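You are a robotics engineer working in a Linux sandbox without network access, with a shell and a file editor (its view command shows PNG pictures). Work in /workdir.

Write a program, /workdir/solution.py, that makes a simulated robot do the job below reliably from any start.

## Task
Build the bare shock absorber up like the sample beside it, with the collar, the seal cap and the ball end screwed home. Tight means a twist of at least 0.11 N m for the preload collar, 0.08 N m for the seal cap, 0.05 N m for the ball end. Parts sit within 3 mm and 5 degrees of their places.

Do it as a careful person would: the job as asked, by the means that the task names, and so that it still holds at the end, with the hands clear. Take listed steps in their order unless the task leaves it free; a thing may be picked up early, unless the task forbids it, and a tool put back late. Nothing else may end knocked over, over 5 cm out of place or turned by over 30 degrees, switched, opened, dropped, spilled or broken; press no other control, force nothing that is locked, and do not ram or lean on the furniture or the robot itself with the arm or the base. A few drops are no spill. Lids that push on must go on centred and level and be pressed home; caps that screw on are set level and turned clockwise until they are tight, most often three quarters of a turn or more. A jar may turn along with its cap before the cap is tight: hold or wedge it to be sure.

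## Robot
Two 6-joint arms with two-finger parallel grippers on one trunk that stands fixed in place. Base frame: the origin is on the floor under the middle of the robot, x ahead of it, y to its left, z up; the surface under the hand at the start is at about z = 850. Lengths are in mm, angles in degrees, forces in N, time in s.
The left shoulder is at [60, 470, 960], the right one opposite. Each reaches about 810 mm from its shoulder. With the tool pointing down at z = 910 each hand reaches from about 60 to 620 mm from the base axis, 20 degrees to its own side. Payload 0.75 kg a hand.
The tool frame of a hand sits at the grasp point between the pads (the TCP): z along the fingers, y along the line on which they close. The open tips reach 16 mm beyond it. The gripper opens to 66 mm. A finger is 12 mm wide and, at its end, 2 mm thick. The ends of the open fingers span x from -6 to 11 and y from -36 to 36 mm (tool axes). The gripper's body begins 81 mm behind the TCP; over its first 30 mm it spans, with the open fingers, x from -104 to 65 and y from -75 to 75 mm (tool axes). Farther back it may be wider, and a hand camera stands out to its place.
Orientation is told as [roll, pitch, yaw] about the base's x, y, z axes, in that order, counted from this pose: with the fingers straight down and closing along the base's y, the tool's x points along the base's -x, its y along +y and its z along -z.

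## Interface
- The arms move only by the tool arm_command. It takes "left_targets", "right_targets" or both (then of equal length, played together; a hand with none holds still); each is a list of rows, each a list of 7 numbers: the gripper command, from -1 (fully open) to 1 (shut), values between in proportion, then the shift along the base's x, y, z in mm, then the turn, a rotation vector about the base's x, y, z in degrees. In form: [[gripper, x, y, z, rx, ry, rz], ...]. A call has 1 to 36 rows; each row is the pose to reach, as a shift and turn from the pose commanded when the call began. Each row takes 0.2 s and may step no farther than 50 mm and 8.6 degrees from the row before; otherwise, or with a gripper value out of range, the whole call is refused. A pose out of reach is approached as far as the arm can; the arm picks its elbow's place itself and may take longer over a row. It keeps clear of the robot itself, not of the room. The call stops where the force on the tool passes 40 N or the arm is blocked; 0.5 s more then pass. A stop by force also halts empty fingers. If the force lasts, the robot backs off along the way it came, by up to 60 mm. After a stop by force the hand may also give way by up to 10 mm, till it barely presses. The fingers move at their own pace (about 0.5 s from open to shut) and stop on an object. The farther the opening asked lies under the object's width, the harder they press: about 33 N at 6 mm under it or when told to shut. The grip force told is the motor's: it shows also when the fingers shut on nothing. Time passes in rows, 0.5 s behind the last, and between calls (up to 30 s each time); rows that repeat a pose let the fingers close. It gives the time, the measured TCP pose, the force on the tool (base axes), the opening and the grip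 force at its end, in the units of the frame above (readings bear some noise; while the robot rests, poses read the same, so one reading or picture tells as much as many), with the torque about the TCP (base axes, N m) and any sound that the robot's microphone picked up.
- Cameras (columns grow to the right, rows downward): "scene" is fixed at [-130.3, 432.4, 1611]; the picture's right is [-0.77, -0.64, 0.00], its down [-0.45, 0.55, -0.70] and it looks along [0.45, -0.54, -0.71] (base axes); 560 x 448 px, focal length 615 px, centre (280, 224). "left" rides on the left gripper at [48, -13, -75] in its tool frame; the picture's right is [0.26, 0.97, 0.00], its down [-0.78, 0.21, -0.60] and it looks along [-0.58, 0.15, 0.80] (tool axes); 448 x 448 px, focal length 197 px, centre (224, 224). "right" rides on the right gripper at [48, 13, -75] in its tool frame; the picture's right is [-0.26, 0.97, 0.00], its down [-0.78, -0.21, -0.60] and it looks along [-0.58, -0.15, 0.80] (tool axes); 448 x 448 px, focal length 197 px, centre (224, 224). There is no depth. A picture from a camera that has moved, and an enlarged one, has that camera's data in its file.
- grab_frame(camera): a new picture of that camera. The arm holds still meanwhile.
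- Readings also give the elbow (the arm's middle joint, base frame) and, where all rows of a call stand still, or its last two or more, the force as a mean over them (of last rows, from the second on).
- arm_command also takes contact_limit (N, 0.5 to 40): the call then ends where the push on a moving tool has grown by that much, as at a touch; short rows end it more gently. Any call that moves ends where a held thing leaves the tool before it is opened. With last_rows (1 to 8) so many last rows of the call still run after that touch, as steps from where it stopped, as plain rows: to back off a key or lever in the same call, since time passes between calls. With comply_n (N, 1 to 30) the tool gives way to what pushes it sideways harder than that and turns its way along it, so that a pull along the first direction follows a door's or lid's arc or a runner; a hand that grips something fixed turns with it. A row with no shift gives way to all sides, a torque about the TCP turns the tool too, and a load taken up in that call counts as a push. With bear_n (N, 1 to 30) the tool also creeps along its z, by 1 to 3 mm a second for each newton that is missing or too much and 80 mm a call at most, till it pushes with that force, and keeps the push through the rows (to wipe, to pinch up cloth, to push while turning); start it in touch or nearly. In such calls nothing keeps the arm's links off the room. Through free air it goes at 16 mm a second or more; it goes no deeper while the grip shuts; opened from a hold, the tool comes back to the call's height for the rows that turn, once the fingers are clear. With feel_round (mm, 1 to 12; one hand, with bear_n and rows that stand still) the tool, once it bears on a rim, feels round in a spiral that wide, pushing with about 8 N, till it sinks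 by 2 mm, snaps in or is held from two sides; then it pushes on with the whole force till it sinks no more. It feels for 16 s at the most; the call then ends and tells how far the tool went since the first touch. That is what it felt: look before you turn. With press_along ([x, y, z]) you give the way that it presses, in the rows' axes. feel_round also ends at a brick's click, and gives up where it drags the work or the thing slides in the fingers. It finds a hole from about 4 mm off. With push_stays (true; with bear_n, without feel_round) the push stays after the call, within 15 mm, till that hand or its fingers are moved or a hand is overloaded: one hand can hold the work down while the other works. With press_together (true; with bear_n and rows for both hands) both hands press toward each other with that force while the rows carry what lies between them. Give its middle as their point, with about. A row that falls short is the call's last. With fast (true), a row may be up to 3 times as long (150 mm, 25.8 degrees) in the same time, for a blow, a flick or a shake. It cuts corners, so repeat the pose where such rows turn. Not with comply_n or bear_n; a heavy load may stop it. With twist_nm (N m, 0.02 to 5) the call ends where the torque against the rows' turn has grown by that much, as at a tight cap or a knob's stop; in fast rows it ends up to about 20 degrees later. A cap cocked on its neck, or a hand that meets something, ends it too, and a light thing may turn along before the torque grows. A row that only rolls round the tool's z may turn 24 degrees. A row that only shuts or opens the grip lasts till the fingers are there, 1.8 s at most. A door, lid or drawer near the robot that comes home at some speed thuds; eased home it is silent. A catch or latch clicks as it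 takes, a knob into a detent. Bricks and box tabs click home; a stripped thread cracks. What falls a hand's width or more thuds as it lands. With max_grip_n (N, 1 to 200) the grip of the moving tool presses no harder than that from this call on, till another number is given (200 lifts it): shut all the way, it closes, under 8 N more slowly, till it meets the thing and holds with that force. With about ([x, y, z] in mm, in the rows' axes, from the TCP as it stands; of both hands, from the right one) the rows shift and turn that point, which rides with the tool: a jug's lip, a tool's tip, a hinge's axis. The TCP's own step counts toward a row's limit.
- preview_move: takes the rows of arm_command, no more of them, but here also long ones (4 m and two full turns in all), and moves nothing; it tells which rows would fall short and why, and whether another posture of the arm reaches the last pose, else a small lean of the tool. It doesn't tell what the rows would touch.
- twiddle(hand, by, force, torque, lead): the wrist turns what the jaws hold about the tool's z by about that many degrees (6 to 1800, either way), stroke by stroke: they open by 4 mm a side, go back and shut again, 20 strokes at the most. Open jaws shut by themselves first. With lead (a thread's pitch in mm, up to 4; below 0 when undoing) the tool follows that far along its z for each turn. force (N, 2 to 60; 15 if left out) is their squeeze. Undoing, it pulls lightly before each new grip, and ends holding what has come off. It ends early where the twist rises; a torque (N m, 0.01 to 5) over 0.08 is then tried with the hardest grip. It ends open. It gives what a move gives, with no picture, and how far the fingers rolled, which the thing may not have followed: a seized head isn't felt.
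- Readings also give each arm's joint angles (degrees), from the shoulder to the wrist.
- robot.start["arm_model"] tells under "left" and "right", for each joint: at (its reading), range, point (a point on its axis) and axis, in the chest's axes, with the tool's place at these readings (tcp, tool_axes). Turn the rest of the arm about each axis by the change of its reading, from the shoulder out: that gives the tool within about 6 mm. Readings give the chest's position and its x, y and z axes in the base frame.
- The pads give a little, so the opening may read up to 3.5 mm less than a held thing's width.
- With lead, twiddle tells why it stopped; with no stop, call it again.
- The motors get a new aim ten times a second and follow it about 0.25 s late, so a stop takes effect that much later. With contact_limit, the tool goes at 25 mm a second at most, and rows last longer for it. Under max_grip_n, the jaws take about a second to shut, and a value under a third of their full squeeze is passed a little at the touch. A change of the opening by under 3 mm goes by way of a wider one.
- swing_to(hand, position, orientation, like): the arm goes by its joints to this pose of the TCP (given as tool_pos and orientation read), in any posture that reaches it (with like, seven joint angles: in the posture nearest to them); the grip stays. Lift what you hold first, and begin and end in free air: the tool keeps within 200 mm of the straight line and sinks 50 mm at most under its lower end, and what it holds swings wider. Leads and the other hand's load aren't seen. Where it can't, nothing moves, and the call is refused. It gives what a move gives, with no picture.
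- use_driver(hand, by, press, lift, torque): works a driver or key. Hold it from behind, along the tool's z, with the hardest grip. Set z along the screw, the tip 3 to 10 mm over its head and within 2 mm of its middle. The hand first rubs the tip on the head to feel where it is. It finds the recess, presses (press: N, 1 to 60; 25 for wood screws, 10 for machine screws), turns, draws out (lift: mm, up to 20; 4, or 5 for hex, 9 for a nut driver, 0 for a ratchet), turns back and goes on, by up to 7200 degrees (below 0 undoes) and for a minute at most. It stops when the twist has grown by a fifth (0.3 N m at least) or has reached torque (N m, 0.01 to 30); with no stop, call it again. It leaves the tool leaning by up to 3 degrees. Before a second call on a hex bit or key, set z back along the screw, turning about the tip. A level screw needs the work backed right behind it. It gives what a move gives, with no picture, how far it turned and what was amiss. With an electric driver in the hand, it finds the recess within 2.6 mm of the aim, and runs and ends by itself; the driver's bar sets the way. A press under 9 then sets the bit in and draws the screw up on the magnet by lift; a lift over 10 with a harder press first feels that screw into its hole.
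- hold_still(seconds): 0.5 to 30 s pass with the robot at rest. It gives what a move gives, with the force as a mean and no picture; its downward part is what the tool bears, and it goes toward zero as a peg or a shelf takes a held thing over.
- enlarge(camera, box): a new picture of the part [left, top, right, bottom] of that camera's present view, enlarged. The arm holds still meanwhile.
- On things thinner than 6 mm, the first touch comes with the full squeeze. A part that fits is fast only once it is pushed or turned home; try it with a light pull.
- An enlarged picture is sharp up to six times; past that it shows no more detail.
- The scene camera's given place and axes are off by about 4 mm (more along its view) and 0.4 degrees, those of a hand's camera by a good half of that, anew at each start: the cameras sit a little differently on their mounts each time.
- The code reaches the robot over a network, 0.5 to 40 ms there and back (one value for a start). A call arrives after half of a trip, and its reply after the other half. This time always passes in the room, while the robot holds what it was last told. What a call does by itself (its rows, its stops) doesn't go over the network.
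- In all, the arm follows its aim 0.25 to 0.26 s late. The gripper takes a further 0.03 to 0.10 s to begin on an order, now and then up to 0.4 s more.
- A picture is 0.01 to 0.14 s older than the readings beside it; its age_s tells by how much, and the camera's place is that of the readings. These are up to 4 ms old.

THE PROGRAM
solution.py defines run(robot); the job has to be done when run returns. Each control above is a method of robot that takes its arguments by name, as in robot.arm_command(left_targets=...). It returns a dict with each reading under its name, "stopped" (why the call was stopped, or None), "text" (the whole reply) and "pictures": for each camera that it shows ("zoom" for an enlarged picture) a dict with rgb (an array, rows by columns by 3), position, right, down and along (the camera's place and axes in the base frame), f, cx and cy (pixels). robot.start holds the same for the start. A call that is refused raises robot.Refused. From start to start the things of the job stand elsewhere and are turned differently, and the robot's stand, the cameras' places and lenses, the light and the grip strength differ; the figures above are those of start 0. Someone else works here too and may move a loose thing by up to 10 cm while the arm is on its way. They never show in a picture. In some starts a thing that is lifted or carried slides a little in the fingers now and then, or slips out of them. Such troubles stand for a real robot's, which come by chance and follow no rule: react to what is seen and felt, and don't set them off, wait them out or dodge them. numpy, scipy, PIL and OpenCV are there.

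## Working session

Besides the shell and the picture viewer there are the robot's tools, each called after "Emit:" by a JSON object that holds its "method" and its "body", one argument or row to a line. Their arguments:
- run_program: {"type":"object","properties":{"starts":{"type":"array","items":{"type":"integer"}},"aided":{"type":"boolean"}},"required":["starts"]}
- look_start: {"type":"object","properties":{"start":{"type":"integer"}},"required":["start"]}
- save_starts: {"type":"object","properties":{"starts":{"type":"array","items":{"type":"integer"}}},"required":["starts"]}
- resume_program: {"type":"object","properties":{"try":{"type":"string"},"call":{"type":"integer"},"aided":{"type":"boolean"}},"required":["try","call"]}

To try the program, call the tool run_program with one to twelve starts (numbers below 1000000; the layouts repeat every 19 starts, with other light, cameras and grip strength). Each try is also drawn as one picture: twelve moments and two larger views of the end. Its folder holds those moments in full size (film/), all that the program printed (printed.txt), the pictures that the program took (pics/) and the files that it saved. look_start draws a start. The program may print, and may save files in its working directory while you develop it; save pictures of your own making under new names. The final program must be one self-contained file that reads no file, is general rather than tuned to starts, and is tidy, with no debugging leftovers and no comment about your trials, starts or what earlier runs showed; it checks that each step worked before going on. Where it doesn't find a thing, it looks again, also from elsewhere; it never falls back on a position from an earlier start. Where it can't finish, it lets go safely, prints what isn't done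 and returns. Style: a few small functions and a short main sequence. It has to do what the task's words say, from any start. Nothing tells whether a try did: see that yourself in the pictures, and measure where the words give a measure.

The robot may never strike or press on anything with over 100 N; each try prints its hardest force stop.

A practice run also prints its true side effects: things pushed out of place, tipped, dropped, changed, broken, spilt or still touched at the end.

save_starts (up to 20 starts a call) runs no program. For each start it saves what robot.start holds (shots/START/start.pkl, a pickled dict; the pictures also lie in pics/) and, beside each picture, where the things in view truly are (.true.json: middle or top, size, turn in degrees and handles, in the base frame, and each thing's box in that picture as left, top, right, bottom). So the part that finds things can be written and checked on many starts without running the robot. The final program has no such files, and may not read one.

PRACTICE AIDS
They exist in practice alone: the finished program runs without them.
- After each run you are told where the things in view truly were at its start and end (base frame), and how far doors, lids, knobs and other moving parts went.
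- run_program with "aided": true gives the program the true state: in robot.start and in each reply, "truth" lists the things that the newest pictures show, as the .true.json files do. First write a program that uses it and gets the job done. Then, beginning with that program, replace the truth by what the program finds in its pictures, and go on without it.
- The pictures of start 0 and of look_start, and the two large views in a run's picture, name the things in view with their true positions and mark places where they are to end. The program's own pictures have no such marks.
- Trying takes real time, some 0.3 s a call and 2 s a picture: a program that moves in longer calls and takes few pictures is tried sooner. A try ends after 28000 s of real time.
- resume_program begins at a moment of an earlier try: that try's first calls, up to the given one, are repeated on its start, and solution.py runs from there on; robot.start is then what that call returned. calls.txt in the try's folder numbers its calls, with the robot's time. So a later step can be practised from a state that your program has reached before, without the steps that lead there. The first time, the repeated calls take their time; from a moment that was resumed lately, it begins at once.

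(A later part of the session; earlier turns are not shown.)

Emit:
{"method": "run_program", "body": {
  "starts": [2000,2001,2002,2003,2004,2005,2006,2019,2021,2009,2011,2012],
  "aided": true
}}

```text
start 2000: the program ran to its end; ended at 1222 s after 881 calls; force stops 0; side effects: none; picture: runs/029_start2000/film.png
truly, at the start (base frame, mm): bump stop middle [370.0, 137.0, 855.0], turned 58.0 degrees; spacer ring middle [515.0, 176.0, 854.0], turned -62.0 degrees; shock spring middle [461.0, -78.0, 882.0], turned -45.0 degrees; spring cup middle [358.0, 342.0, 856.0], turned 78.0 degrees; preload collar middle [553.0, 18.0, 854.0], turned 127.0 degrees; seal cap middle [505.0, 222.0, 856.0], turned -178.0 degrees; ball end middle [349.0, 15.0, 864.0], turned -39.0 degrees; steering wheel middle [616.0, 206.0, 1002.0], turned to 0.0 degrees (shut 0.0, open 35.0); steering trim knob middle [657.0, 218.0, 1043.0], turned to -0.0 degrees (shut -90.0, open 90.0); transmitter power switch middle [657.0, 267.0, 1042.0], slid to 0.0 (shut 0.0, open 8.0); radio transmitter middle [660.0, 232.0, 966.0], turned -90.0 degrees; yellow-ringed spare front wheel middle [610.0, 100.0, 867.0], turned -90.0 degrees; truing lever middle [675.0, -47.0, 1005.0], turned to -0.0 degrees (shut 0.0, open 28.0); truer switch middle [644.0, 4.0, 890.0], slid to 0.0 (shut 0.0, open 12.0)
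truly, at the end (base frame, mm): bump stop middle [425.0, 30.0, 947.0], turned -43.0 degrees; spacer ring middle [425.0, 30.0, 897.0], turned -23.0 degrees; shock spring middle [425.0, 31.0, 933.0], turned -38.0 degrees; spring cup middle [425.0, 30.0, 968.0], turned 44.0 degrees; preload collar middle [425.0, 30.0, 888.0], turned 157.0 degrees; seal cap middle [425.0, 30.0, 936.0], turned -148.0 degrees; ball end middle [425.0, 30.0, 988.0], turned -149.0 degrees
truly, parts that move: steering wheel turns from 0 (shut) to 35 (open) degrees: 0 at the start, 0 to 0 on the way, 0 at the end; steering trim knob turns from -90 (shut) to 90 (open) degrees: -0 at the start, -0 to -0 on the way, -0 at the end; transmitter power switch slides from 0 (shut) to 8 (open) mm: 0 at the start, 0 to 0 on the way, 0 at the end; truing lever turns from 0 (shut) to 28 (open) degrees: -0 at the start, -0 to -0 on the way, -0 at the end; truer switch slides from 0 (shut) to 12 (open) mm: 0 at the start, 0 to 0 on the way, 0 at the end; truer arbor turns from 0 (shut) to 360 (open) degrees: -0 at the start, -0 to -0 on the way, -0 at the end; pack C connector turns from 0 (shut) to 40 (open) degrees: -0 at the start, -0 to -0 on the way, -0 at the end; throttle trigger turns from 0 (shut) to 24 (open) degrees: -0 at the start, -0 to -0 on the way, -0 at the end
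The preload collar is screwed home with 0.36 N m.
The seal cap is screwed home with 0.17 N m.
Trying again: the bump stop has tilted between the fingers.
The ball end is screwed home with 0.15 N m.
The shock absorber is built.

start 2001: the program ran to its end; ended at 1037 s after 747 calls; force stops 0; side effects: none; picture: runs/029_start2001/film.png
truly, at the start (base frame, mm): bump stop middle [436.0, 125.0, 855.0], turned -42.0 degrees; spacer ring middle [373.0, 342.0, 854.0], turned 124.0 degrees; shock spring middle [423.0, -44.0, 882.0], turned 5.0 degrees; spring cup middle [429.0, 381.0, 856.0], turned 45.0 degrees; preload collar middle [314.0, 42.0, 854.0], turned 111.0 degrees; seal cap middle [446.0, 70.0, 856.0], turned 50.0 degrees; ball end middle [250.0, 98.0, 864.0], turned -26.0 degrees; steering wheel middle [516.0, 306.0, 1002.0], turned to 0.0 degrees (shut 0.0, open 35.0); steering trim knob middle [557.0, 318.0, 1043.0], turned to -0.0 degrees (shut -90.0, open 90.0); transmitter power switch middle [557.0, 367.0, 1042.0], slid to 0.0 (shut 0.0, open 8.0); truing lever middle [576.0, 53.0, 1005.0], turned to -0.0 degrees (shut 0.0, open 28.0); radio transmitter middle [560.0, 332.0, 966.0], turned -90.0 degrees; yellow-ringed spare front wheel middle [510.0, 200.0, 867.0], turned -90.0 degrees; sanding block middle [540.0, -165.0, 865.0], turned 0.0 degrees; truer arbor middle [583.0, 30.0, 920.0], turned to -0.0 degrees (shut 0.0, open 360.0); truer switch middle [544.0, 104.0, 890.0], slid to 0.0 (shut 0.0, open 12.0)
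truly, at the end (base frame, mm): bump stop middle [325.0, 130.0, 947.0], turned -2.0 degrees; spacer ring middle [325.0, 130.0, 897.0], turned -12.0 degrees; shock spring middle [325.0, 130.0, 933.0], turned 106.0 degrees; spring cup middle [325.0, 130.0, 968.0], turned 116.0 degrees; preload collar middle [325.0, 130.0, 888.0], turned 123.0 degrees; seal cap middle [325.0, 130.0, 936.0], turned -178.0 degrees; ball end middle [325.0, 130.0, 988.0], turned -72.0 degrees; transmitter power switch middle [557.0, 367.0, 1042.0], slid to 0.0 (shut 0.0, open 8.0); steering wheel middle [516.0, 306.0, 1002.0], turned to 0.0 degrees (shut 0.0, open 35.0); steering trim knob middle [557.0, 318.0, 1043.0], turned to -0.0 degrees (shut -90.0, open 90.0); radio transmitter middle [560.0, 332.0, 966.0], turned -90.0 degrees; red charging lead middle [573.0, 535.0, 853.0]; black charging lead middle [576.0, 542.0, 854.0]
truly, parts that move: steering wheel turns from 0 (shut) to 35 (open) degrees: 0 at the start, 0 to 0 on the way, 0 at the end; steering trim knob turns from -90 (shut) to 90 (open) degrees: -0 at the start, -0 to -0 on the way, -0 at the end; transmitter power switch slides from 0 (shut) to 8 (open) mm: 0 at the start, 0 to 0 on the way, 0 at the end; truing lever turns from 0 (shut) to 28 (open) degrees: -0 at the start, -0 to -0 on the way, -0 at the end; truer arbor turns from 0 (shut) to 360 (open) degrees: -0 at the start, -0 to -0 on the way, -0 at the end; truer switch slides from 0 (shut) to 12 (open) mm: 0 at the start, 0 to 0 on the way, 0 at the end; throttle trigger turns from 0 (shut) to 24 (open) degrees: -0 at the start, -0 to -0 on the way, -0 at the end
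The preload collar is screwed home with 0.30 N m.
The spacer ring has caught 4 mm over its seat; twisting it down.
The seal cap is screwed home with 0.15 N m.
Trying again: the bump stop has tilted between the fingers.
The bump stop has caught 4 mm over its seat; twisting it down.
The shock spring has caught 4 mm over its seat; twisting it down.
The spring cup has caught 4 mm over its seat; twisting it down.
The ball end is screwed home with 0.13 N m.
The shock absorber is built.

start 2002: the program ran to its end; ended at 1093 s after 768 calls; force stops 0; side effects: none; picture: runs/029_start2002/film.png
truly, at the start (base frame, mm): bump stop middle [468.0, -220.0, 855.0], turned -133.0 degrees; spacer ring middle [360.0, 100.0, 854.0], turned -63.0 degrees; shock spring middle [431.0, -125.0, 882.0], turned -87.0 degrees; spring cup middle [398.0, 155.0, 856.0], turned 29.0 degrees; preload collar middle [477.0, -111.0, 854.0], turned -180.0 degrees; seal cap middle [447.0, -52.0, 856.0], turned 46.0 degrees; ball end middle [315.0, -40.0, 864.0], turned 161.0 degrees; pack C connector middle [556.0, 489.0, 879.0], turned to -0.0 degrees (shut 0.0, open 40.0); battery pack middle [557.0, 503.0, 869.0], turned -90.0 degrees; charging lead plug middle [565.0, 377.0, 853.0], turned 0.0 degrees; truing lever middle [625.0, -197.0, 1005.0], turned to -0.0 degrees (shut 0.0, open 28.0); pack D connector middle [656.0, 489.0, 879.0], turned to -0.0 degrees (shut 0.0, open 40.0); battery pack middle [657.0, 503.0, 869.0], turned -90.0 degrees; truer switch middle [594.0, -146.0, 890.0], slid to 0.0 (shut 0.0, open 12.0); steering wheel middle [566.0, 56.0, 1002.0], turned to 0.0 degrees (shut 0.0, open 35.0); black charging lead middle [626.0, 292.0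, 854.0]
truly, at the end (base frame, mm): bump stop middle [375.0, -120.0, 947.0], turned 97.0 degrees; spacer ring middle [375.0, -120.0, 897.0], turned -148.0 degrees; shock spring middle [375.0, -119.0, 933.0], turned 150.0 degrees; spring cup middle [375.0, -120.0, 968.0], turned -54.0 degrees; preload collar middle [375.0, -120.0, 888.0], turned 154.0 degrees; seal cap middle [375.0, -120.0, 936.0], turned -103.0 degrees; ball end middle [375.0, -120.0, 988.0], turned -21.0 degrees; pack C connector middle [556.0, 489.0, 879.0], turned to -0.0 degrees (shut 0.0, open 40.0); battery pack middle [557.0, 503.0, 869.0], turned -90.0 degrees; charging lead plug middle [565.0, 377.0, 853.0], turned 0.0 degrees; sanding block middle [590.0, -415.0, 865.0], turned 0.0 degrees
truly, parts that move: pack C connector turns from 0 (shut) to 40 (open) degrees: -0 at the start, -0 to -0 on the way, -0 at the end; truing lever turns from 0 (shut) to 28 (open) degrees: -0 at the start, -0 to -0 on the way, -0 at the end; pack D connector turns from 0 (shut) to 40 (open) degrees: -0 at the start, -0 to -0 on the way, -0 at the end; truer switch slides from 0 (shut) to 12 (open) mm: 0 at the start, 0 to 0 on the way, 0 at the end; steering wheel turns from 0 (shut) to 35 (open) degrees: 0 at the start, 0 to 0 on the way, 0 at the end; truer arbor turns from 0 (shut) to 360 (open) degrees: -0 at the start, -0 to -0 on the way, -0 at the end; steering trim knob turns from -90 (shut) to 90 (open) degrees: -0 at the start, -0 to -0 on the way, -0 at the end; transmitter power switch slides from 0 (shut) to 8 (open) mm: 0 at the start, 0 to 0 on the way, 0 at the end
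The preload collar is screwed home with 0.68 N m.
Trying again: the spacer ring does not show under the hand.
The seal cap is screwed home with 0.21 N m.
The ball end is screwed home with 0.17 N m.
The shock absorber is built.

start 2003: the program ran to its end; ended at 995 s after 754 calls; force stops 0; side effects: none; picture: runs/029_start2003/film.png
truly, at the start (base frame, mm): bump stop middle [233.0, 177.0, 855.0], turned 70.0 degrees; spacer ring middle [403.0, 104.0, 854.0], turned -141.0 degrees; shock spring middle [446.0, -188.0, 882.0], turned 165.0 degrees; spring cup middle [346.0, 236.0, 856.0], turned 5.0 degrees; preload collar middle [244.0, 79.0, 854.0], turned -172.0 degrees; seal cap middle [334.0, 335.0, 856.0], turned -9.0 degrees; ball end middle [300.0, 176.0, 864.0], turned -102.0 degrees; steering wheel middle [516.0, 206.0, 1002.0], turned to 0.0 degrees (shut 0.0, open 35.0); steering trim knob middle [557.0, 218.0, 1043.0], turned to -0.0 degrees (shut -90.0, open 90.0); transmitter power switch middle [557.0, 267.0, 1042.0], slid to 0.0 (shut 0.0, open 8.0); radio transmitter middle [560.0, 232.0, 966.0], turned -90.0 degrees; truing lever middle [575.0, -47.0, 1005.0], turned to -0.0 degrees (shut 0.0, open 28.0); yellow-ringed spare front wheel middle [510.0, 100.0, 867.0], turned -90.0 degrees; truer arbor middle [583.0, -70.0, 920.0], turned to -0.0 degrees (shut 0.0, open 360.0); tyre truer middle [600.0, -70.0, 910.0], turned -90.0 degrees; sanding block middle [540.0, -265.0, 865.0], turned 0.0 degrees
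truly, at the end (base frame, mm): bump stop middle [325.0, 30.0, 947.0], turned 77.0 degrees; spacer ring middle [325.0, 30.0, 897.0], turned -132.0 degrees; shock spring middle [325.0, 30.0, 933.0], turned -78.0 degrees; spring cup middle [325.0, 30.0, 968.0], turned -8.0 degrees; preload collar middle [325.0, 30.0, 888.0], turned -120.0 degrees; seal cap middle [325.0, 30.0, 936.0], turned -39.0 degrees; ball end middle [325.0, 30.0, 988.0], turned -88.0 degrees; transmitter power switch middle [557.0, 267.0, 1042.0], slid to 0.0 (shut 0.0, open 8.0); steering wheel middle [516.0, 206.0, 1002.0], turned to 0.0 degrees (shut 0.0, open 35.0); steering trim knob middle [557.0, 218.0, 1043.0], turned to -0.0 degrees (shut -90.0, open 90.0); throttle trigger middle [560.0, 259.0, 951.0], turned to -0.0 degrees (shut 0.0, open 24.0); battery pack middle [507.0, 653.0, 869.0], turned -90.0 degrees; radio transmitter middle [560.0, 232.0, 966.0], turned -90.0 degrees; red charging lead middle [573.0, 435.0, 853.0]; black charging lead middle [576.0, 442.0, 854.0]
truly, parts that move: steering wheel turns from 0 (shut) to 35 (open) degrees: 0 at the start, 0 to 0 on the way, 0 at the end; steering trim knob turns from -90 (shut) to 90 (open) degrees: -0 at the start, -0 to -0 on the way, -0 at the end; transmitter power switch slides from 0 (shut) to 8 (open) mm: 0 at the start, 0 to 0 on the way, 0 at the end; truing lever turns from 0 (shut) to 28 (open) degrees: -0 at the start, -0 to -0 on the way, -0 at the end; truer arbor turns from 0 (shut) to 360 (open) degrees: -0 at the start, -0 to -0 on the way, -0 at the end; throttle trigger turns from 0 (shut) to 24 (open) degrees: -0 at the start, -0 to -0 on the way, -0 at the end; truer switch slides from 0 (shut) to 12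 (open) mm: 0 at the start, 0 to 0 on the way, 0 at the end
The preload collar is screwed home with 0.25 N m.
The seal cap is screwed home with 0.18 N m.
The ball end is screwed home with 0.13 N m.
The shock absorber is built.

start 2004: the program ran to its end; ended at 879 s after 698 calls; force stops 0; side effects: none; picture: runs/029_start2004/film.png
truly, at the start (base frame, mm): bump stop middle [397.0, 284.0, 855.0], turned -76.0 degrees; spacer ring middle [484.0, 315.0, 854.0], turned 92.0 degrees; shock spring middle [283.0, 75.0, 882.0], turned 12.0 degrees; spring cup middle [349.0, 255.0, 856.0], turned 106.0 degrees; preload collar middle [475.0, 200.0, 854.0], turned -85.0 degrees; seal cap middle [438.0, 96.0, 856.0], turned -163.0 degrees; ball end middle [296.0, 145.0, 864.0], turned 4.0 degrees; transmitter power switch middle [607.0, 317.0, 1042.0], slid to 0.0 (shut 0.0, open 8.0); steering wheel middle [566.0, 256.0, 1002.0], turned to 0.0 degrees (shut 0.0, open 35.0); steering trim knob middle [607.0, 268.0, 1043.0], turned to -0.0 degrees (shut -90.0, open 90.0); throttle trigger middle [610.0, 309.0, 951.0], turned to -0.0 degrees (shut 0.0, open 24.0); radio transmitter middle [610.0, 282.0, 966.0], turned -90.0 degrees; charging lead plug middle [565.0, 577.0, 853.0], turned 0.0 degrees; red charging lead middle [623.0, 485.0, 853.0]; black charging lead middle [626.0, 492.0, 854.0]; battery pack middle [556.0, 703.0, 869.0], turned -90.0 degrees
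truly, at the end (base frame, mm): bump stop middle [375.0, 80.0, 947.0], turned -154.0 degrees; spacer ring middle [375.0, 80.0, 897.0], turned -151.0 degrees; shock spring middle [375.0, 80.0, 933.0], turned 1.0 degrees; spring cup middle [375.0, 80.0, 968.0], turned -20.0 degrees; preload collar middle [375.0, 80.0, 888.0], turned -5.0 degrees; seal cap middle [375.0, 80.0, 936.0], turned -82.0 degrees; ball end middle [375.0, 80.0, 988.0], turned -16.0 degrees; transmitter power switch middle [607.0, 317.0, 1042.0], slid to 0.0 (shut 0.0, open 8.0); steering wheel middle [566.0, 256.0, 1002.0], turned to 0.0 degrees (shut 0.0, open 35.0); steering trim knob middle [607.0, 268.0, 1043.0], turned to -0.0 degrees (shut -90.0, open 90.0); throttle trigger middle [610.0, 309.0, 951.0], turned to -0.0 degrees (shut 0.0, open 24.0); charging lead plug middle [565.0, 577.0, 853.0], turned 0.0 degrees; radio transmitter middle [610.0, 282.0, 966.0], turned -90.0 degrees
truly, parts that move: transmitter power switch slides from 0 (shut) to 8 (open) mm: 0 at the start, 0 to 0 on the way, 0 at the end; steering wheel turns from 0 (shut) to 35 (open) degrees: 0 at the start, 0 to 0 on the way, 0 at the end; steering trim knob turns from -90 (shut) to 90 (open) degrees: -0 at the start, -0 to -0 on the way, -0 at the end; throttle trigger turns from 0 (shut) to 24 (open) degrees: -0 at the start, -0 to -0 on the way, -0 at the end; truing lever turns from 0 (shut) to 28 (open) degrees: -0 at the start, -0 to -0 on the way, -0 at the end; truer switch slides from 0 (shut) to 12 (open) mm: 0 at the start, 0 to 0 on the way, 0 at the end; truer arbor turns from 0 (shut) to 360 (open) degrees: -0 at the start, -0 to -0 on the way, -0 at the end
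The preload collar is screwed home with 0.23 N m.
The seal cap is screwed home with 0.19 N m.
The ball end is screwed home with 0.14 N m.
The shock absorber is built.

start 2005: the program ran to its end; ended at 784 s after 596 calls; force stops 0; side effects: none; picture: runs/029_start2005/film.png
truly, at the start (base frame, mm): bump stop middle [326.0, -75.0, 855.0], turned -93.0 degrees; spacer ring middle [436.0, 383.0, 854.0], turned -2.0 degrees; shock spring middle [411.0, -2.0, 882.0], turned -162.0 degrees; spring cup middle [458.0, 227.0, 856.0], turned 121.0 degrees; preload collar middle [503.0, 46.0, 854.0], turned 107.0 degrees; seal cap middle [374.0, 366.0, 856.0], turned -108.0 degrees; ball end middle [296.0, 121.0, 864.0], turned 66.0 degrees; steering wheel middle [566.0, 256.0, 1002.0], turned to 0.0 degrees (shut 0.0, open 35.0); steering trim knob middle [607.0, 268.0, 1043.0], turned to -0.0 degrees (shut -90.0, open 90.0); transmitter power switch middle [607.0, 317.0, 1042.0], slid to 0.0 (shut 0.0, open 8.0); truing lever middle [626.0, 3.0, 1005.0], turned to -0.0 degrees (shut 0.0, open 28.0); radio transmitter middle [610.0, 282.0, 966.0], turned -90.0 degrees; yellow-ringed spare front wheel middle [560.0, 150.0, 867.0], turned -90.0 degrees; truer switch middle [594.0, 54.0, 890.0], slid to 0.0 (shut 0.0, open 12.0); truer arbor middle [633.0, -20.0, 920.0], turned to -0.0 degrees (shut 0.0, open 360.0); sanding block middle [590.0, -215.0, 865.0], turned 0.0 degrees
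truly, at the end (base frame, mm): bump stop middle [375.0, 80.0, 947.0], turned 83.0 degrees; spacer ring middle [375.0, 80.0, 897.0], turned -113.0 degrees; shock spring middle [374.0, 79.0, 933.0], turned 176.0 degrees; spring cup middle [375.0, 80.0, 968.0], turned 180.0 degrees; preload collar middle [375.0, 80.0, 888.0], turned -114.0 degrees; seal cap middle [375.0, 80.0, 936.0], turned -139.0 degrees; ball end middle [375.0, 80.0, 988.0], turned 74.0 degrees; transmitter power switch middle [607.0, 317.0, 1042.0], slid to 0.0 (shut 0.0, open 8.0); steering wheel middle [566.0, 256.0, 1002.0], turned to 0.0 degrees (shut 0.0, open 35.0); steering trim knob middle [607.0, 268.0, 1043.0], turned to -0.0 degrees (shut -90.0, open 90.0); charging lead plug middle [565.0, 577.0, 853.0], turned 0.0 degrees; radio transmitter middle [610.0, 282.0, 966.0], turned -90.0 degrees
truly, parts that move: steering wheel turns from 0 (shut) to 35 (open) degrees: 0 at the start, 0 to 0 on the way, 0 at the end; steering trim knob turns from -90 (shut) to 90 (open) degrees: -0 at the start, -0 to -0 on the way, -0 at the end; transmitter power switch slides from 0 (shut) to 8 (open) mm: 0 at the start, 0 to 0 on the way, 0 at the end; truing lever turns from 0 (shut) to 28 (open) degrees: -0 at the start, -0 to -0 on the way, -0 at the end; truer switch slides from 0 (shut) to 12 (open) mm: 0 at the start, 0 to 0 on the way, 0 at the end; truer arbor turns from 0 (shut) to 360 (open) degrees: -0 at the start, -0 to -0 on the way, -0 at the end; pack C connector turns from 0 (shut) to 40 (open) degrees: -0 at the start, -0 to -0 on the way, -0 at the end
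The preload collar is screwed home with 0.24 N m.
The seal cap is screwed home with 0.25 N m.
The ball end is screwed home with 0.12 N m.
The shock absorber is built.

start 2006: the program ran to its end; ended at 870 s after 659 calls; force stops 0; side effects: none; picture: runs/029_start2006/film.png
truly, at the start (base frame, mm): bump stop middle [303.0, 253.0, 855.0], turned 172.0 degrees; spacer ring middle [251.0, 158.0, 854.0], turned 179.0 degrees; shock spring middle [362.0, -180.0, 882.0], turned 79.0 degrees; spring cup middle [299.0, 329.0, 856.0], turned 99.0 degrees; preload collar middle [407.0, -21.0, 854.0], turned 8.0 degrees; seal cap middle [401.0, 125.0, 856.0], turned -112.0 degrees; ball end middle [241.0, 25.0, 864.0], turned -127.0 degrees; steering wheel middle [516.0, 206.0, 1002.0], turned to 0.0 degrees (shut 0.0, open 35.0); steering trim knob middle [557.0, 218.0, 1043.0], turned to -0.0 degrees (shut -90.0, open 90.0); transmitter power switch middle [557.0, 267.0, 1042.0], slid to 0.0 (shut 0.0, open 8.0); radio transmitter middle [560.0, 232.0, 966.0], turned -90.0 degrees; truing lever middle [575.0, -47.0, 1005.0], turned to -0.0 degrees (shut 0.0, open 28.0); yellow-ringed spare front wheel middle [510.0, 100.0, 867.0], turned -90.0 degrees; truer arbor middle [583.0, -70.0, 920.0], turned to -0.0 degrees (shut 0.0, open 360.0); sanding block middle [540.0, -265.0, 865.0], turned 0.0 degrees; tyre truer middle [600.0, -70.0, 910.0], turned -90.0 degrees
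truly, at the end (base frame, mm): bump stop middle [325.0, 30.0, 947.0], turned 156.0 degrees; spacer ring middle [325.0, 30.0, 897.0], turned -93.0 degrees; shock spring middle [324.0, 30.0, 933.0], turned -155.0 degrees; spring cup middle [325.0, 30.0, 968.0], turned 64.0 degrees; preload collar middle [325.0, 30.0, 888.0], turned 127.0 degrees; seal cap middle [325.0, 30.0, 936.0], turned -47.0 degrees; ball end middle [325.0, 30.0, 988.0], turned 93.0 degrees; transmitter power switch middle [557.0, 267.0, 1042.0], slid to 0.0 (shut 0.0, open 8.0); steering wheel middle [516.0, 206.0, 1002.0], turned to 0.0 degrees (shut 0.0, open 35.0); steering trim knob middle [557.0, 218.0, 1043.0], turned to -0.0 degrees (shut -90.0, open 90.0); radio transmitter middle [560.0, 232.0, 966.0], turned -90.0 degrees; red charging lead middle [573.0, 435.0, 853.0]; black charging lead middle [576.0, 442.0, 854.0]
truly, parts that move: steering wheel turns from 0 (shut) to 35 (open) degrees: 0 at the start, 0 to 0 on the way, 0 at the end; steering trim knob turns from -90 (shut) to 90 (open) degrees: -0 at the start, -0 to -0 on the way, -0 at the end; transmitter power switch slides from 0 (shut) to 8 (open) mm: 0 at the start, 0 to 0 on the way, 0 at the end; truing lever turns from 0 (shut) to 28 (open) degrees: -0 at the start, -0 to -0 on the way, -0 at the end; truer arbor turns from 0 (shut) to 360 (open) degrees: -0 at the start, -0 to -0 on the way, -0 at the end; truer switch slides from 0 (shut) to 12 (open) mm: 0 at the start, 0 to 0 on the way, 0 at the end; throttle trigger turns from 0 (shut) to 24 (open) degrees: -0 at the start, -0 to -0 on the way, -0 at the end; pack D connector turns from 0 (shut) to 40 (open) degrees: -0 at the start, -0 to -0 on the way, -0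 at the end
The preload collar is screwed home with 0.26 N m.
The seal cap is screwed home with 0.15 N m.
The ball end is screwed home with 0.15 N m.
The shock absorber is built.

start 2019: the program ran to its end; ended at 1301 s after 899 calls; force stops 0; side effects: none; picture: runs/029_start2019/film.png
truly, at the start (base frame, mm): bump stop middle [370.0, 137.0, 855.0], turned 58.0 degrees; spacer ring middle [515.0, 176.0, 854.0], turned -62.0 degrees; shock spring middle [461.0, -78.0, 882.0], turned -45.0 degrees; spring cup middle [358.0, 342.0, 856.0], turned 78.0 degrees; preload collar middle [553.0, 18.0, 854.0], turned 127.0 degrees; seal cap middle [505.0, 222.0, 856.0], turned -178.0 degrees; ball end middle [349.0, 15.0, 864.0], turned -39.0 degrees; steering wheel middle [616.0, 206.0, 1002.0], turned to 0.0 degrees (shut 0.0, open 35.0); steering trim knob middle [657.0, 218.0, 1043.0], turned to -0.0 degrees (shut -90.0, open 90.0); transmitter power switch middle [657.0, 267.0, 1042.0], slid to 0.0 (shut 0.0, open 8.0); radio transmitter middle [660.0, 232.0, 966.0], turned -90.0 degrees; yellow-ringed spare front wheel middle [610.0, 100.0, 867.0], turned -90.0 degrees; throttle trigger middle [660.0, 259.0, 951.0], turned to -0.0 degrees (shut 0.0, open 24.0); truing lever middle [675.0, -47.0, 1005.0], turned to -0.0 degrees (shut 0.0, open 28.0); truer switch middle [644.0, 4.0, 890.0], slid to 0.0 (shut 0.0, open 12.0)
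truly, at the end (base frame, mm): bump stop middle [425.0, 30.0, 947.0], turned -123.0 degrees; spacer ring middle [425.0, 30.0, 897.0], turned -30.0 degrees; shock spring middle [425.0, 30.0, 933.0], turned -91.0 degrees; spring cup middle [425.0, 30.0, 968.0], turned -9.0 degrees; preload collar middle [425.0, 30.0, 888.0], turned 152.0 degrees; seal cap middle [425.0, 30.0, 936.0], turned -176.0 degrees; ball end middle [425.0, 30.0, 988.0], turned -167.0 degrees
truly, parts that move: steering wheel turns from 0 (shut) to 35 (open) degrees: 0 at the start, 0 to 0 on the way, 0 at the end; steering trim knob turns from -90 (shut) to 90 (open) degrees: -0 at the start, -0 to -0 on the way, -0 at the end; transmitter power switch slides from 0 (shut) to 8 (open) mm: 0 at the start, 0 to 0 on the way, 0 at the end; throttle trigger turns from 0 (shut) to 24 (open) degrees: -0 at the start, -0 to -0 on the way, -0 at the end; truing lever turns from 0 (shut) to 28 (open) degrees: -0 at the start, -0 to -0 on the way, -0 at the end; truer switch slides from 0 (shut) to 12 (open) mm: 0 at the start, 0 to 0 on the way, 0 at the end; truer arbor turns from 0 (shut) to 360 (open) degrees: -0 at the start, -0 to -0 on the way, -0 at the end; pack C connector turns from 0 (shut) to 40 (open) degrees: -0 at the start, -0 to -0 on the way, -0 at the end
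The preload collar is screwed home with 0.28 N m.
Trying again: the spacer ring does not show under the hand.
The spacer ring has caught 4 mm over its seat; twisting it down.
The seal cap is screwed home with 0.16 N m.
Trying again: the bump stop has tilted between the fingers.
The bump stop has caught 4 mm over its seat; twisting it down.
The shock spring has caught 4 mm over its seat; twisting it down.
The spring cup has caught 4 mm over its seat; twisting it down.
The ball end is screwed home with 0.20 N m.
The shock absorber is built.

start 2021: the program ran to its end; ended at 1044 s after 767 calls; force stops 0; side effects: none; picture: runs/029_start2021/film.png
truly, at the start (base frame, mm): bump stop middle [468.0, -220.0, 855.0], turned -133.0 degrees; spacer ring middle [360.0, 100.0, 854.0], turned -63.0 degrees; shock spring middle [431.0, -125.0, 882.0], turned -87.0 degrees; spring cup middle [398.0, 155.0, 856.0], turned 29.0 degrees; preload collar middle [477.0, -111.0, 854.0], turned -180.0 degrees; seal cap middle [447.0, -52.0, 856.0], turned 46.0 degrees; ball end middle [315.0, -40.0, 864.0], turned 161.0 degrees; steering wheel middle [566.0, 56.0, 1002.0], turned to 0.0 degrees (shut 0.0, open 35.0); steering trim knob middle [607.0, 68.0, 1043.0], turned to -0.0 degrees (shut -90.0, open 90.0); transmitter power switch middle [607.0, 117.0, 1042.0], slid to 0.0 (shut 0.0, open 8.0); truing lever middle [626.0, -197.0, 1005.0], turned to -0.0 degrees (shut 0.0, open 28.0); radio transmitter middle [610.0, 82.0, 966.0], turned -90.0 degrees; yellow-ringed spare front wheel middle [560.0, -50.0, 867.0], turned -90.0 degrees; truer arbor middle [633.0, -220.0, 920.0], turned to -0.0 degrees (shut 0.0, open 360.0); truer switch middle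 [594.0, -146.0, 890.0], slid to 0.0 (shut 0.0, open 12.0); sanding block middle [590.0, -415.0, 865.0], turned 0.0 degrees
truly, at the end (base frame, mm): bump stop middle [375.0, -120.0, 947.0], turned 53.0 degrees; spacer ring middle [375.0, -120.0, 897.0], turned -108.0 degrees; shock spring middle [375.0, -120.0, 933.0], turned 101.0 degrees; spring cup middle [375.0, -120.0, 968.0], turned -81.0 degrees; preload collar middle [375.0, -120.0, 888.0], turned 69.0 degrees; seal cap middle [375.0, -120.0, 936.0], turned -104.0 degrees; ball end middle [375.0, -120.0, 988.0], turned -3.0 degrees; pack C connector middle [556.0, 489.0, 879.0], turned to -0.0 degrees (shut 0.0, open 40.0); battery pack middle [556.0, 503.0, 869.0], turned -90.0 degrees; charging lead plug middle [565.0, 377.0, 853.0], turned 0.0 degrees; sanding block middle [590.0, -415.0, 865.0], turned 0.0 degrees
truly, parts that move: steering wheel turns from 0 (shut) to 35 (open) degrees: 0 at the start, 0 to 0 on the way, 0 at the end; steering trim knob turns from -90 (shut) to 90 (open) degrees: -0 at the start, -0 to -0 on the way, -0 at the end; transmitter power switch slides from 0 (shut) to 8 (open) mm: 0 at the start, 0 to 0 on the way, 0 at the end; truing lever turns from 0 (shut) to 28 (open) degrees: -0 at the start, -0 to -0 on the way, -0 at the end; truer arbor turns from 0 (shut) to 360 (open) degrees: -0 at the start, -0 to -0 on the way, -0 at the end; truer switch slides from 0 (shut) to 12 (open) mm: 0 at the start, 0 to 0 on the way, 0 at the end; pack C connector turns from 0 (shut) to 40 (open) degrees: -0 at the start, -0 to -0 on the way, -0 at the end; throttle trigger turns from 0 (shut) to 24 (open) degrees: -0 at the start, -0 to -0 on the way, -0 at the end
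The preload collar is screwed home with 0.33 N m.
The spacer ring has caught 4 mm over its seat; twisting it down.
The seal cap is screwed home with 0.19 N m.
The bump stop has caught 4 mm over its seat; twisting it down.
The shock spring has caught 4 mm over its seat; twisting it down.
The spring cup has caught 4 mm over its seat; twisting it down.
The ball end is screwed home with 0.12 N m.
The shock absorber is built.

start 2009: the program ran to its end; ended at 1093 s after 783 calls; force stops 0; side effects: none; picture: runs/029_start2009/film.png
truly, at the start (base frame, mm): bump stop middle [320.0, 44.0, 855.0], turned 24.0 degrees; spacer ring middle [366.0, 216.0, 854.0], turned 7.0 degrees; shock spring middle [347.0, -110.0, 882.0], turned -43.0 degrees; spring cup middle [325.0, 133.0, 856.0], turned -15.0 degrees; preload collar middle [443.0, 49.0, 854.0], turned 83.0 degrees; seal cap middle [498.0, 244.0, 856.0], turned -156.0 degrees; ball end middle [427.0, -81.0, 864.0], turned -175.0 degrees; steering wheel middle [566.0, 156.0, 1002.0], turned to 0.0 degrees (shut 0.0, open 35.0); steering trim knob middle [607.0, 168.0, 1043.0], turned to -0.0 degrees (shut -90.0, open 90.0); transmitter power switch middle [607.0, 217.0, 1042.0], slid to 0.0 (shut 0.0, open 8.0); truing lever middle [626.0, -97.0, 1005.0], turned to -0.0 degrees (shut 0.0, open 28.0); radio transmitter middle [610.0, 182.0, 966.0], turned -90.0 degrees; yellow-ringed spare front wheel middle [560.0, 50.0, 867.0], turned -90.0 degrees; truer switch middle [594.0, -46.0, 890.0], slid to 0.0 (shut 0.0, open 12.0); truer arbor middle [633.0, -120.0, 920.0], turned to -0.0 degrees (shut 0.0, open 360.0)
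truly, at the end (base frame, mm): bump stop middle [375.0, -20.0, 947.0], turned 53.0 degrees; spacer ring middle [375.0, -20.0, 897.0], turned -13.0 degrees; shock spring middle [375.0, -20.0, 933.0], turned -105.0 degrees; spring cup middle [375.0, -20.0, 968.0], turned -122.0 degrees; preload collar middle [375.0, -20.0, 888.0], turned -168.0 degrees; seal cap middle [375.0, -20.0, 936.0], turned -173.0 degrees; ball end middle [375.0, -20.0, 988.0], turned -56.0 degrees; battery pack middle [556.0, 603.0, 869.0], turned -90.0 degrees; transmitter power switch middle [607.0, 217.0, 1042.0], slid to 0.0 (shut 0.0, open 8.0)
truly, parts that move: steering wheel turns from 0 (shut) to 35 (open) degrees: 0 at the start, 0 to 0 on the way, 0 at the end; steering trim knob turns from -90 (shut) to 90 (open) degrees: -0 at the start, -0 to -0 on the way, -0 at the end; transmitter power switch slides from 0 (shut) to 8 (open) mm: 0 at the start, 0 to 0 on the way, 0 at the end; truing lever turns from 0 (shut) to 28 (open) degrees: -0 at the start, -0 to -0 on the way, -0 at the end; truer switch slides from 0 (shut) to 12 (open) mm: 0 at the start, 0 to 0 on the way, 0 at the end; truer arbor turns from 0 (shut) to 360 (open) degrees: -0 at the start, -0 to -0 on the way, -0 at the end; throttle trigger turns from 0 (shut) to 24 (open) degrees: -0 at the start, -0 to -0 on the way, -0 at the end
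The preload collar is screwed home with 0.26 N m.
The spacer ring has caught 4 mm over its seat; twisting it down.
Trying again: the seal cap does not go down.
The seal cap is screwed home with 0.19 N m.
The bump stop has caught 4 mm over its seat; twisting it down.
The shock spring has caught 4 mm over its seat; twisting it down.
The spring cup has caught 4 mm over its seat; twisting it down.
The ball end is screwed home with 0.13 N m.
The shock absorber is built.

start 2011: the program ran to its end; ended at 1135 s after 813 calls; force stops 0; side effects: none; picture: runs/029_start2011/film.png
truly, at the start (base frame, mm): bump stop middle [290.0, 71.0, 855.0], turned 8.0 degrees; spacer ring middle [425.0, 304.0, 854.0], turned -8.0 degrees; shock spring middle [360.0, -146.0, 882.0], turned 12.0 degrees; spring cup middle [493.0, -44.0, 856.0], turned 166.0 degrees; preload collar middle [444.0, -99.0, 854.0], turned 136.0 degrees; seal cap middle [455.0, 99.0, 856.0], turned -82.0 degrees; ball end middle [317.0, -214.0, 864.0], turned -86.0 degrees; pack C connector middle [556.0, 589.0, 879.0], turned to -0.0 degrees (shut 0.0, open 40.0); charging lead plug middle [565.0, 477.0, 853.0], turned 0.0 degrees; battery pack middle [556.0, 603.0, 869.0], turned -90.0 degrees; transmitter power switch middle [607.0, 217.0, 1042.0], slid to 0.0 (shut 0.0, open 8.0); truing lever middle [626.0, -97.0, 1005.0], turned to -0.0 degrees (shut 0.0, open 28.0); red charging lead middle [623.0, 385.0, 853.0]; black charging lead middle [626.0, 392.0, 854.0]; pack D connector middle [656.0, 589.0, 879.0], turned to -0.0 degrees (shut 0.0, open 40.0); steering wheel middle [566.0, 156.0, 1002.0], turned to 0.0 degrees (shut 0.0, open 35.0)
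truly, at the end (base frame, mm): bump stop middle [375.0, -20.0, 947.0], turned 18.0 degrees; spacer ring middle [375.0, -20.0, 897.0], turned -20.0 degrees; shock spring middle [375.0, -19.0, 933.0], turned 2.0 degrees; spring cup middle [375.0, -20.0, 968.0], turned 32.0 degrees; preload collar middle [375.0, -20.0, 888.0], turned 106.0 degrees; seal cap middle [375.0, -20.0, 936.0], turned -45.0 degrees; ball end middle [375.0, -20.0, 988.0], turned -163.0 degrees; pack C connector middle [556.0, 589.0, 879.0], turned to -0.0 degrees (shut 0.0, open 40.0); charging lead plug middle [565.0, 477.0, 853.0], turned 0.0 degrees; transmitter power switch middle [607.0, 217.0, 1042.0], slid to 0.0 (shut 0.0, open 8.0); battery pack middle [556.0, 603.0, 869.0], turned -90.0 degrees; steering wheel middle [566.0, 156.0, 1002.0], turned to 0.0 degrees (shut 0.0, open 35.0)
truly, parts that move: pack C connector turns from 0 (shut) to 40 (open) degrees: -0 at the start, -0 to -0 on the way, -0 at the end; transmitter power switch slides from 0 (shut) to 8 (open) mm: 0 at the start, 0 to 0 on the way, 0 at the end; truing lever turns from 0 (shut) to 28 (open) degrees: -0 at the start, -0 to -0 on the way, -0 at the end; pack D connector turns from 0 (shut) to 40 (open) degrees: -0 at the start, -0 to -0 on the way, -0 at the end; steering wheel turns from 0 (shut) to 35 (open) degrees: 0 at the start, 0 to 0 on the way, 0 at the end; truer arbor turns from 0 (shut) to 360 (open) degrees: -0 at the start, -0 to -0 on the way, -0 at the end; steering trim knob turns from -90 (shut) to 90 (open) degrees: -0 at the start, -0 to -0 on the way, -0 at the end; throttle trigger turns from 0 (shut) to 24 (open) degrees: -0 at the start, -0 to -0 on the way, -0 at the end
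The preload collar is screwed home with 0.63 N m.
The seal cap is screwed home with 0.19 N m.
The ball end is screwed home with 0.17 N m.
The shock absorber is built.

start 2012: the program ran to its end; ended at 1186 s after 822 calls; force stops 0; side effects: none; picture: runs/029_start2012/film.png
truly, at the start (base frame, mm): bump stop middle [301.0, -17.0, 855.0], turned 10.0 degrees; spacer ring middle [319.0, 224.0, 854.0], turned 50.0 degrees; shock spring middle [449.0, -94.0, 882.0], turned 95.0 degrees; spring cup middle [306.0, 326.0, 856.0], turned -15.0 degrees; preload collar middle [397.0, -159.0, 854.0], turned -66.0 degrees; seal cap middle [476.0, 92.0, 856.0], turned -174.0 degrees; ball end middle [296.0, -135.0, 864.0], turned -165.0 degrees; steering wheel middle [566.0, 156.0, 1002.0], turned to 0.0 degrees (shut 0.0, open 35.0); steering trim knob middle [607.0, 168.0, 1043.0], turned to -0.0 degrees (shut -90.0, open 90.0); transmitter power switch middle [607.0, 217.0, 1042.0], slid to 0.0 (shut 0.0, open 8.0); yellow-ringed spare front wheel middle [560.0, 50.0, 867.0], turned -90.0 degrees; radio transmitter middle [610.0, 182.0, 966.0], turned -90.0 degrees; truing lever middle [626.0, -97.0, 1005.0], turned to -0.0 degrees (shut 0.0, open 28.0); truer switch middle [594.0, -46.0, 890.0], slid to 0.0 (shut 0.0, open 12.0); sanding block middle [590.0, -315.0, 865.0], turned 0.0 degrees; truer arbor middle [633.0, -120.0, 920.0], turned to -0.0 degrees (shut 0.0, open 360.0)
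truly, at the end (base frame, mm): bump stop middle [375.0, -20.0, 947.0], turned -33.0 degrees; spacer ring middle [375.0, -19.0, 897.0], turned 37.0 degrees; shock spring middle [375.0, -20.0, 933.0], turned -142.0 degrees; spring cup middle [375.0, -20.0, 968.0], turned -68.0 degrees; preload collar middle [375.0, -20.0, 888.0], turned -57.0 degrees; seal cap middle [375.0, -20.0, 936.0], turned -154.0 degrees; ball end middle [375.0, -20.0, 988.0], turned 51.0 degrees; pack C connector middle [556.0, 589.0, 879.0], turned to -0.0 degrees (shut 0.0, open 40.0); battery pack middle [556.0, 603.0, 869.0], turned -90.0 degrees; transmitter power switch middle [607.0, 217.0, 1042.0], slid to 0.0 (shut 0.0, open 8.0)
truly, parts that move: steering wheel turns from 0 (shut) to 35 (open) degrees: 0 at the start, 0 to 0 on the way, 0 at the end; steering trim knob turns from -90 (shut) to 90 (open) degrees: -0 at the start, -0 to -0 on the way, -0 at the end; transmitter power switch slides from 0 (shut) to 8 (open) mm: 0 at the start, 0 to 0 on the way, 0 at the end; truing lever turns from 0 (shut) to 28 (open) degrees: -0 at the start, -0 to -0 on the way, -0 at the end; truer switch slides from 0 (shut) to 12 (open) mm: 0 at the start, 0 to 0 on the way, 0 at the end; truer arbor turns from 0 (shut) to 360 (open) degrees: -0 at the start, -0 to -0 on the way, -0 at the end; pack C connector turns from 0 (shut) to 40 (open) degrees: -0 at the start, -0 to -0 on the way, -0 at the end; throttle trigger turns from 0 (shut) to 24 (open) degrees: -0 at the start, -0 to -0 on the way, -0 at the end
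The preload collar is screwed home with 0.22 N m.
The seal cap is screwed home with 0.17 N m.
Trying again: the bump stop has tilted between the fingers.
The ball end is screwed home with 0.17 N m.
The shock absorber is built.
```

```bash
cd /workdir; for s in 2002 2011; do echo == $s; awk '/SCREW preload/{f=1} /TAKE spacer/{f=0} f' runs/029_start$s/log.txt | grep -v "^ *[0-9.]* *\[" | (grep -m1 STROKES; tail -42) | cut -c1-210; done
```

```text
== 2002
 174.7 STROKES right 0 [ 48.13 -61.87]
 283.9    turned 990 tw 0.11 med 0.10 lag6 0.4 r tips [ 1.24 -0.33 40.67] tilt 0.6 F [2. 1. 3.] w 27.6 g 19.1 -84.0 [375.0, -120.0, 889.0] 0
 285.0   open 40 r tips [ 0.26 -0.71 40.66] tilt 0.6 F [-2. -4.  1.] w 39.6 g 0.1
 285.0   stroke 21.0 most 0.06 rolled False
 286.7   settled [-0.68  0.72 -0.46]
 288.2   open 0 r tips [ 0.48 -0.52 39.96] tilt 0.6 F [1. 1. 4.] w 27.9 g 19.4
 290.1    turned 1012 tw 0.07 med 0.10 lag6 0.2 r tips [ 0.29 -0.32 39.87] tilt 0.6 F [1. 1. 5.] w 27.9 g 19.3 -106.0 [375.0, -120.0, 889.0] 0
 291.0    turned 1034 tw 0.08 med 0.10 lag6 0.8 r tips [ 0.31 -0.   39.77] tilt 0.6 F [2. 2. 5.] w 27.9 g 19.1 -127.0 [375.0, -120.0, 889.0] 0
 291.9    turned 1056 tw 0.13 med 0.10 lag6 0.4 r tips [ 0.31  0.09 39.77] tilt 0.6 F [-1. -2.  1.] w 27.9 g 19.0 -149.0 [375.0, -120.0, 889.0] 0
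 292.9    turned 1078 tw 0.14 med 0.10 lag6 0.4 r tips [ 0.34  0.38 39.66] tilt 0.7 F [-1. -1.  1.] w 27.9 g 19.8 -171.0 [375.0, -120.0, 889.0] 0
 293.8    turned 1100 tw 0.07 med 0.10 lag6 0.1 r tips [ 0.67  1.04 39.68] tilt 0.6 F [ 1. -0.  1.] w 27.6 g 19.1 172.0 [375.0, -120.0, 889.0] 0
 294.9   open 40 r tips [ 0.33  0.17 39.46] tilt 0.7 F [-0. -1.  1.] w 39.6 g 0.0
 294.9   stroke 21.0 most 0.04 rolled False
 297.5   settled [ 0.3  -0.06  0.74]
 298.8   open 0 r tips [ 0.64 -0.78 39.04] tilt 0.9 F [-2. -3.  0.] w 27.3 g 19.0
 300.8    turned 1122 tw 0.21 med 0.10 lag6 0.3 r tips [-0.28 -0.84 38.72] tilt 1.0 F [ 1. -1.  5.] w 27.6 g 19.5 154.0 [375.0, -120.0, 889.0] 0
 301.8    turned 1144 tw 0.22 med 0.10 lag6 0.6 r tips [-1.79 -0.14 39.05] tilt 0.7 F [0. 2. 4.] w 27.3 g 19.0 154.0 [375.0, -120.0, 889.0] 0
 302.6    turned 1166 tw 0.08 med 0.10 lag6 0.5 r tips [-2.18  1.   39.5 ] tilt 0.5 F [2. 2. 4.] w 27.3 g 19.5 154.0 [375.0, -120.0, 889.0] 0
 303.6    turned 1188 tw 0.39 med 0.10 lag6 0.8 r tips [-0.71  0.88 39.36] tilt 0.6 F [4. 3. 5.] w 27.9 g 20.3 154.0 [375.0, -120.0, 889.0] 0
 305.5   open 40 r tips [ 0.16  0.9  39.56] tilt 0.7 F [3. 1. 0.] w 39.6 g 0.0
 305.5   stroke 21.0 most 0.29 rolled False
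 308.9   settled [-0.05  0.2   0.67]
 310.2   open 0 r tips [ 1.14  0.34 39.04] tilt 1.0 F [3. 2. 1.] w 28.2 g 18.7
 312.0    turned 1194 tw 0.08 med 0.10 lag6 0.4 r tips [ 1.37  0.36 38.55] tilt 1.0 F [4. 4. 5.] w 27.9 g 18.9 154.0 [375.0, -120.0, 889.0] 0
 312.9    turned 1200 tw 0.14 med 0.10 lag6 0.4 r tips [ 1.38  0.06 38.24] tilt 1.0 F [3. 2. 4.] w 27.3 g 16.9 154.0 [375.0, -120.0, 889.0] 0
 313.8    turned 1206 tw 0.27 med 0.10 lag6 0.4 r tips [ 1.16 -0.16 38.14] tilt 1.0 F [2. 3. 4.] w 27.3 g 17.1 154.0 [375.0, -120.0, 889.0] 0
 314.7    turned 1212 tw 0.28 med 0.11 lag6 0.7 r tips [ 0.2  -0.41 38.03] tilt 1.0 F [2. 1. 3.] w 27.9 g 18.1 154.0 [375.0, -120.0, 889.0] 0
 315.6    turned 1218 tw 0.78 med 0.11 lag6 1.8 r tips [-0.99 -1.04 38.31] tilt 1.0 F [5. 2. 5.] w 27.9 g 18.8 154.0 [375.0, -120.0, 889.0] 0
 317.1   open 40 r tips [-0.24 -1.04 38.21] tilt 1.1 F [2. 2. 1.] w 39.9 g 0.1
 317.1   stroke 21.0 most 0.68 rolled True
 320.1   settled [-0.16 -0.81 -0.84]
 321.4   open 0 r tips [ 0.64 -0.41 40.53] tilt 0.9 F [2. 0. 0.] w 27.9 g 19.2
 323.2    turned 1224 tw 0.08 med 0.11 lag6 0.3 r tips [ 0.33 -0.72 40.32] tilt 1.0 F [4. 4. 6.] w 27.6 g 18.0 154.0 [375.0, -120.0, 889.0] 0
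 324.1    turned 1230 tw 0.14 med 0.11 lag6 0.7 r tips [ 0.12 -0.59 40.13] tilt 0.9 F [4. 4. 5.] w 27.3 g 17.9 154.0 [375.0, -120.0, 889.0] 0
 325.0    turned 1236 tw 0.29 med 0.11 lag6 0.8 r tips [ 0.01 -0.71 39.73] tilt 0.9 F [4. 3. 5.] w 27.3 g 20.6 154.0 [375.0, -120.0, 889.0] 0
 325.9    turned 1242 tw 0.28 med 0.11 lag6 1.0 r tips [-0.73 -1.04 39.32] tilt 1.0 F [2. 2. 5.] w 27.6 g 21.2 154.0 [375.0, -120.0, 889.0] 0
 326.8    turned 1248 tw 0.33 med 0.11 lag6 0.6 r tips [-2.24 -1.16 39.41] tilt 1.1 F [2. 1. 4.] w 27.3 g 20.2 154.0 [375.0, -120.0, 889.0] 0
 328.4   open 40 r tips [-1.79 -1.19 39.4 ] tilt 1.1 F [2. 2. 0.] w 40.2 g 0.0
 328.4   stroke 21.0 most 0.23 rolled True
 328.4 INSPECT preload collar
 332.0   open 66 r tips [-63.84   0.79 173.68] tilt 0.1 F [-2. -4. -2.] w 66.0 g 0.1
 332.0     like 0.78 colour 0.69 ok [ 373.7  -119.78  884.24] spin 0 true [375.0, -120.0, 889.0] yaw 154.0 tilt 0 age 0
 332.0 GAP preload collar 0.0 true [375.0, -120.0, 889.0] yaw 154.0 tilt 0 age 0
== 2011
 125.4 STROKES right 0 [ 65.77 -99.23]
```

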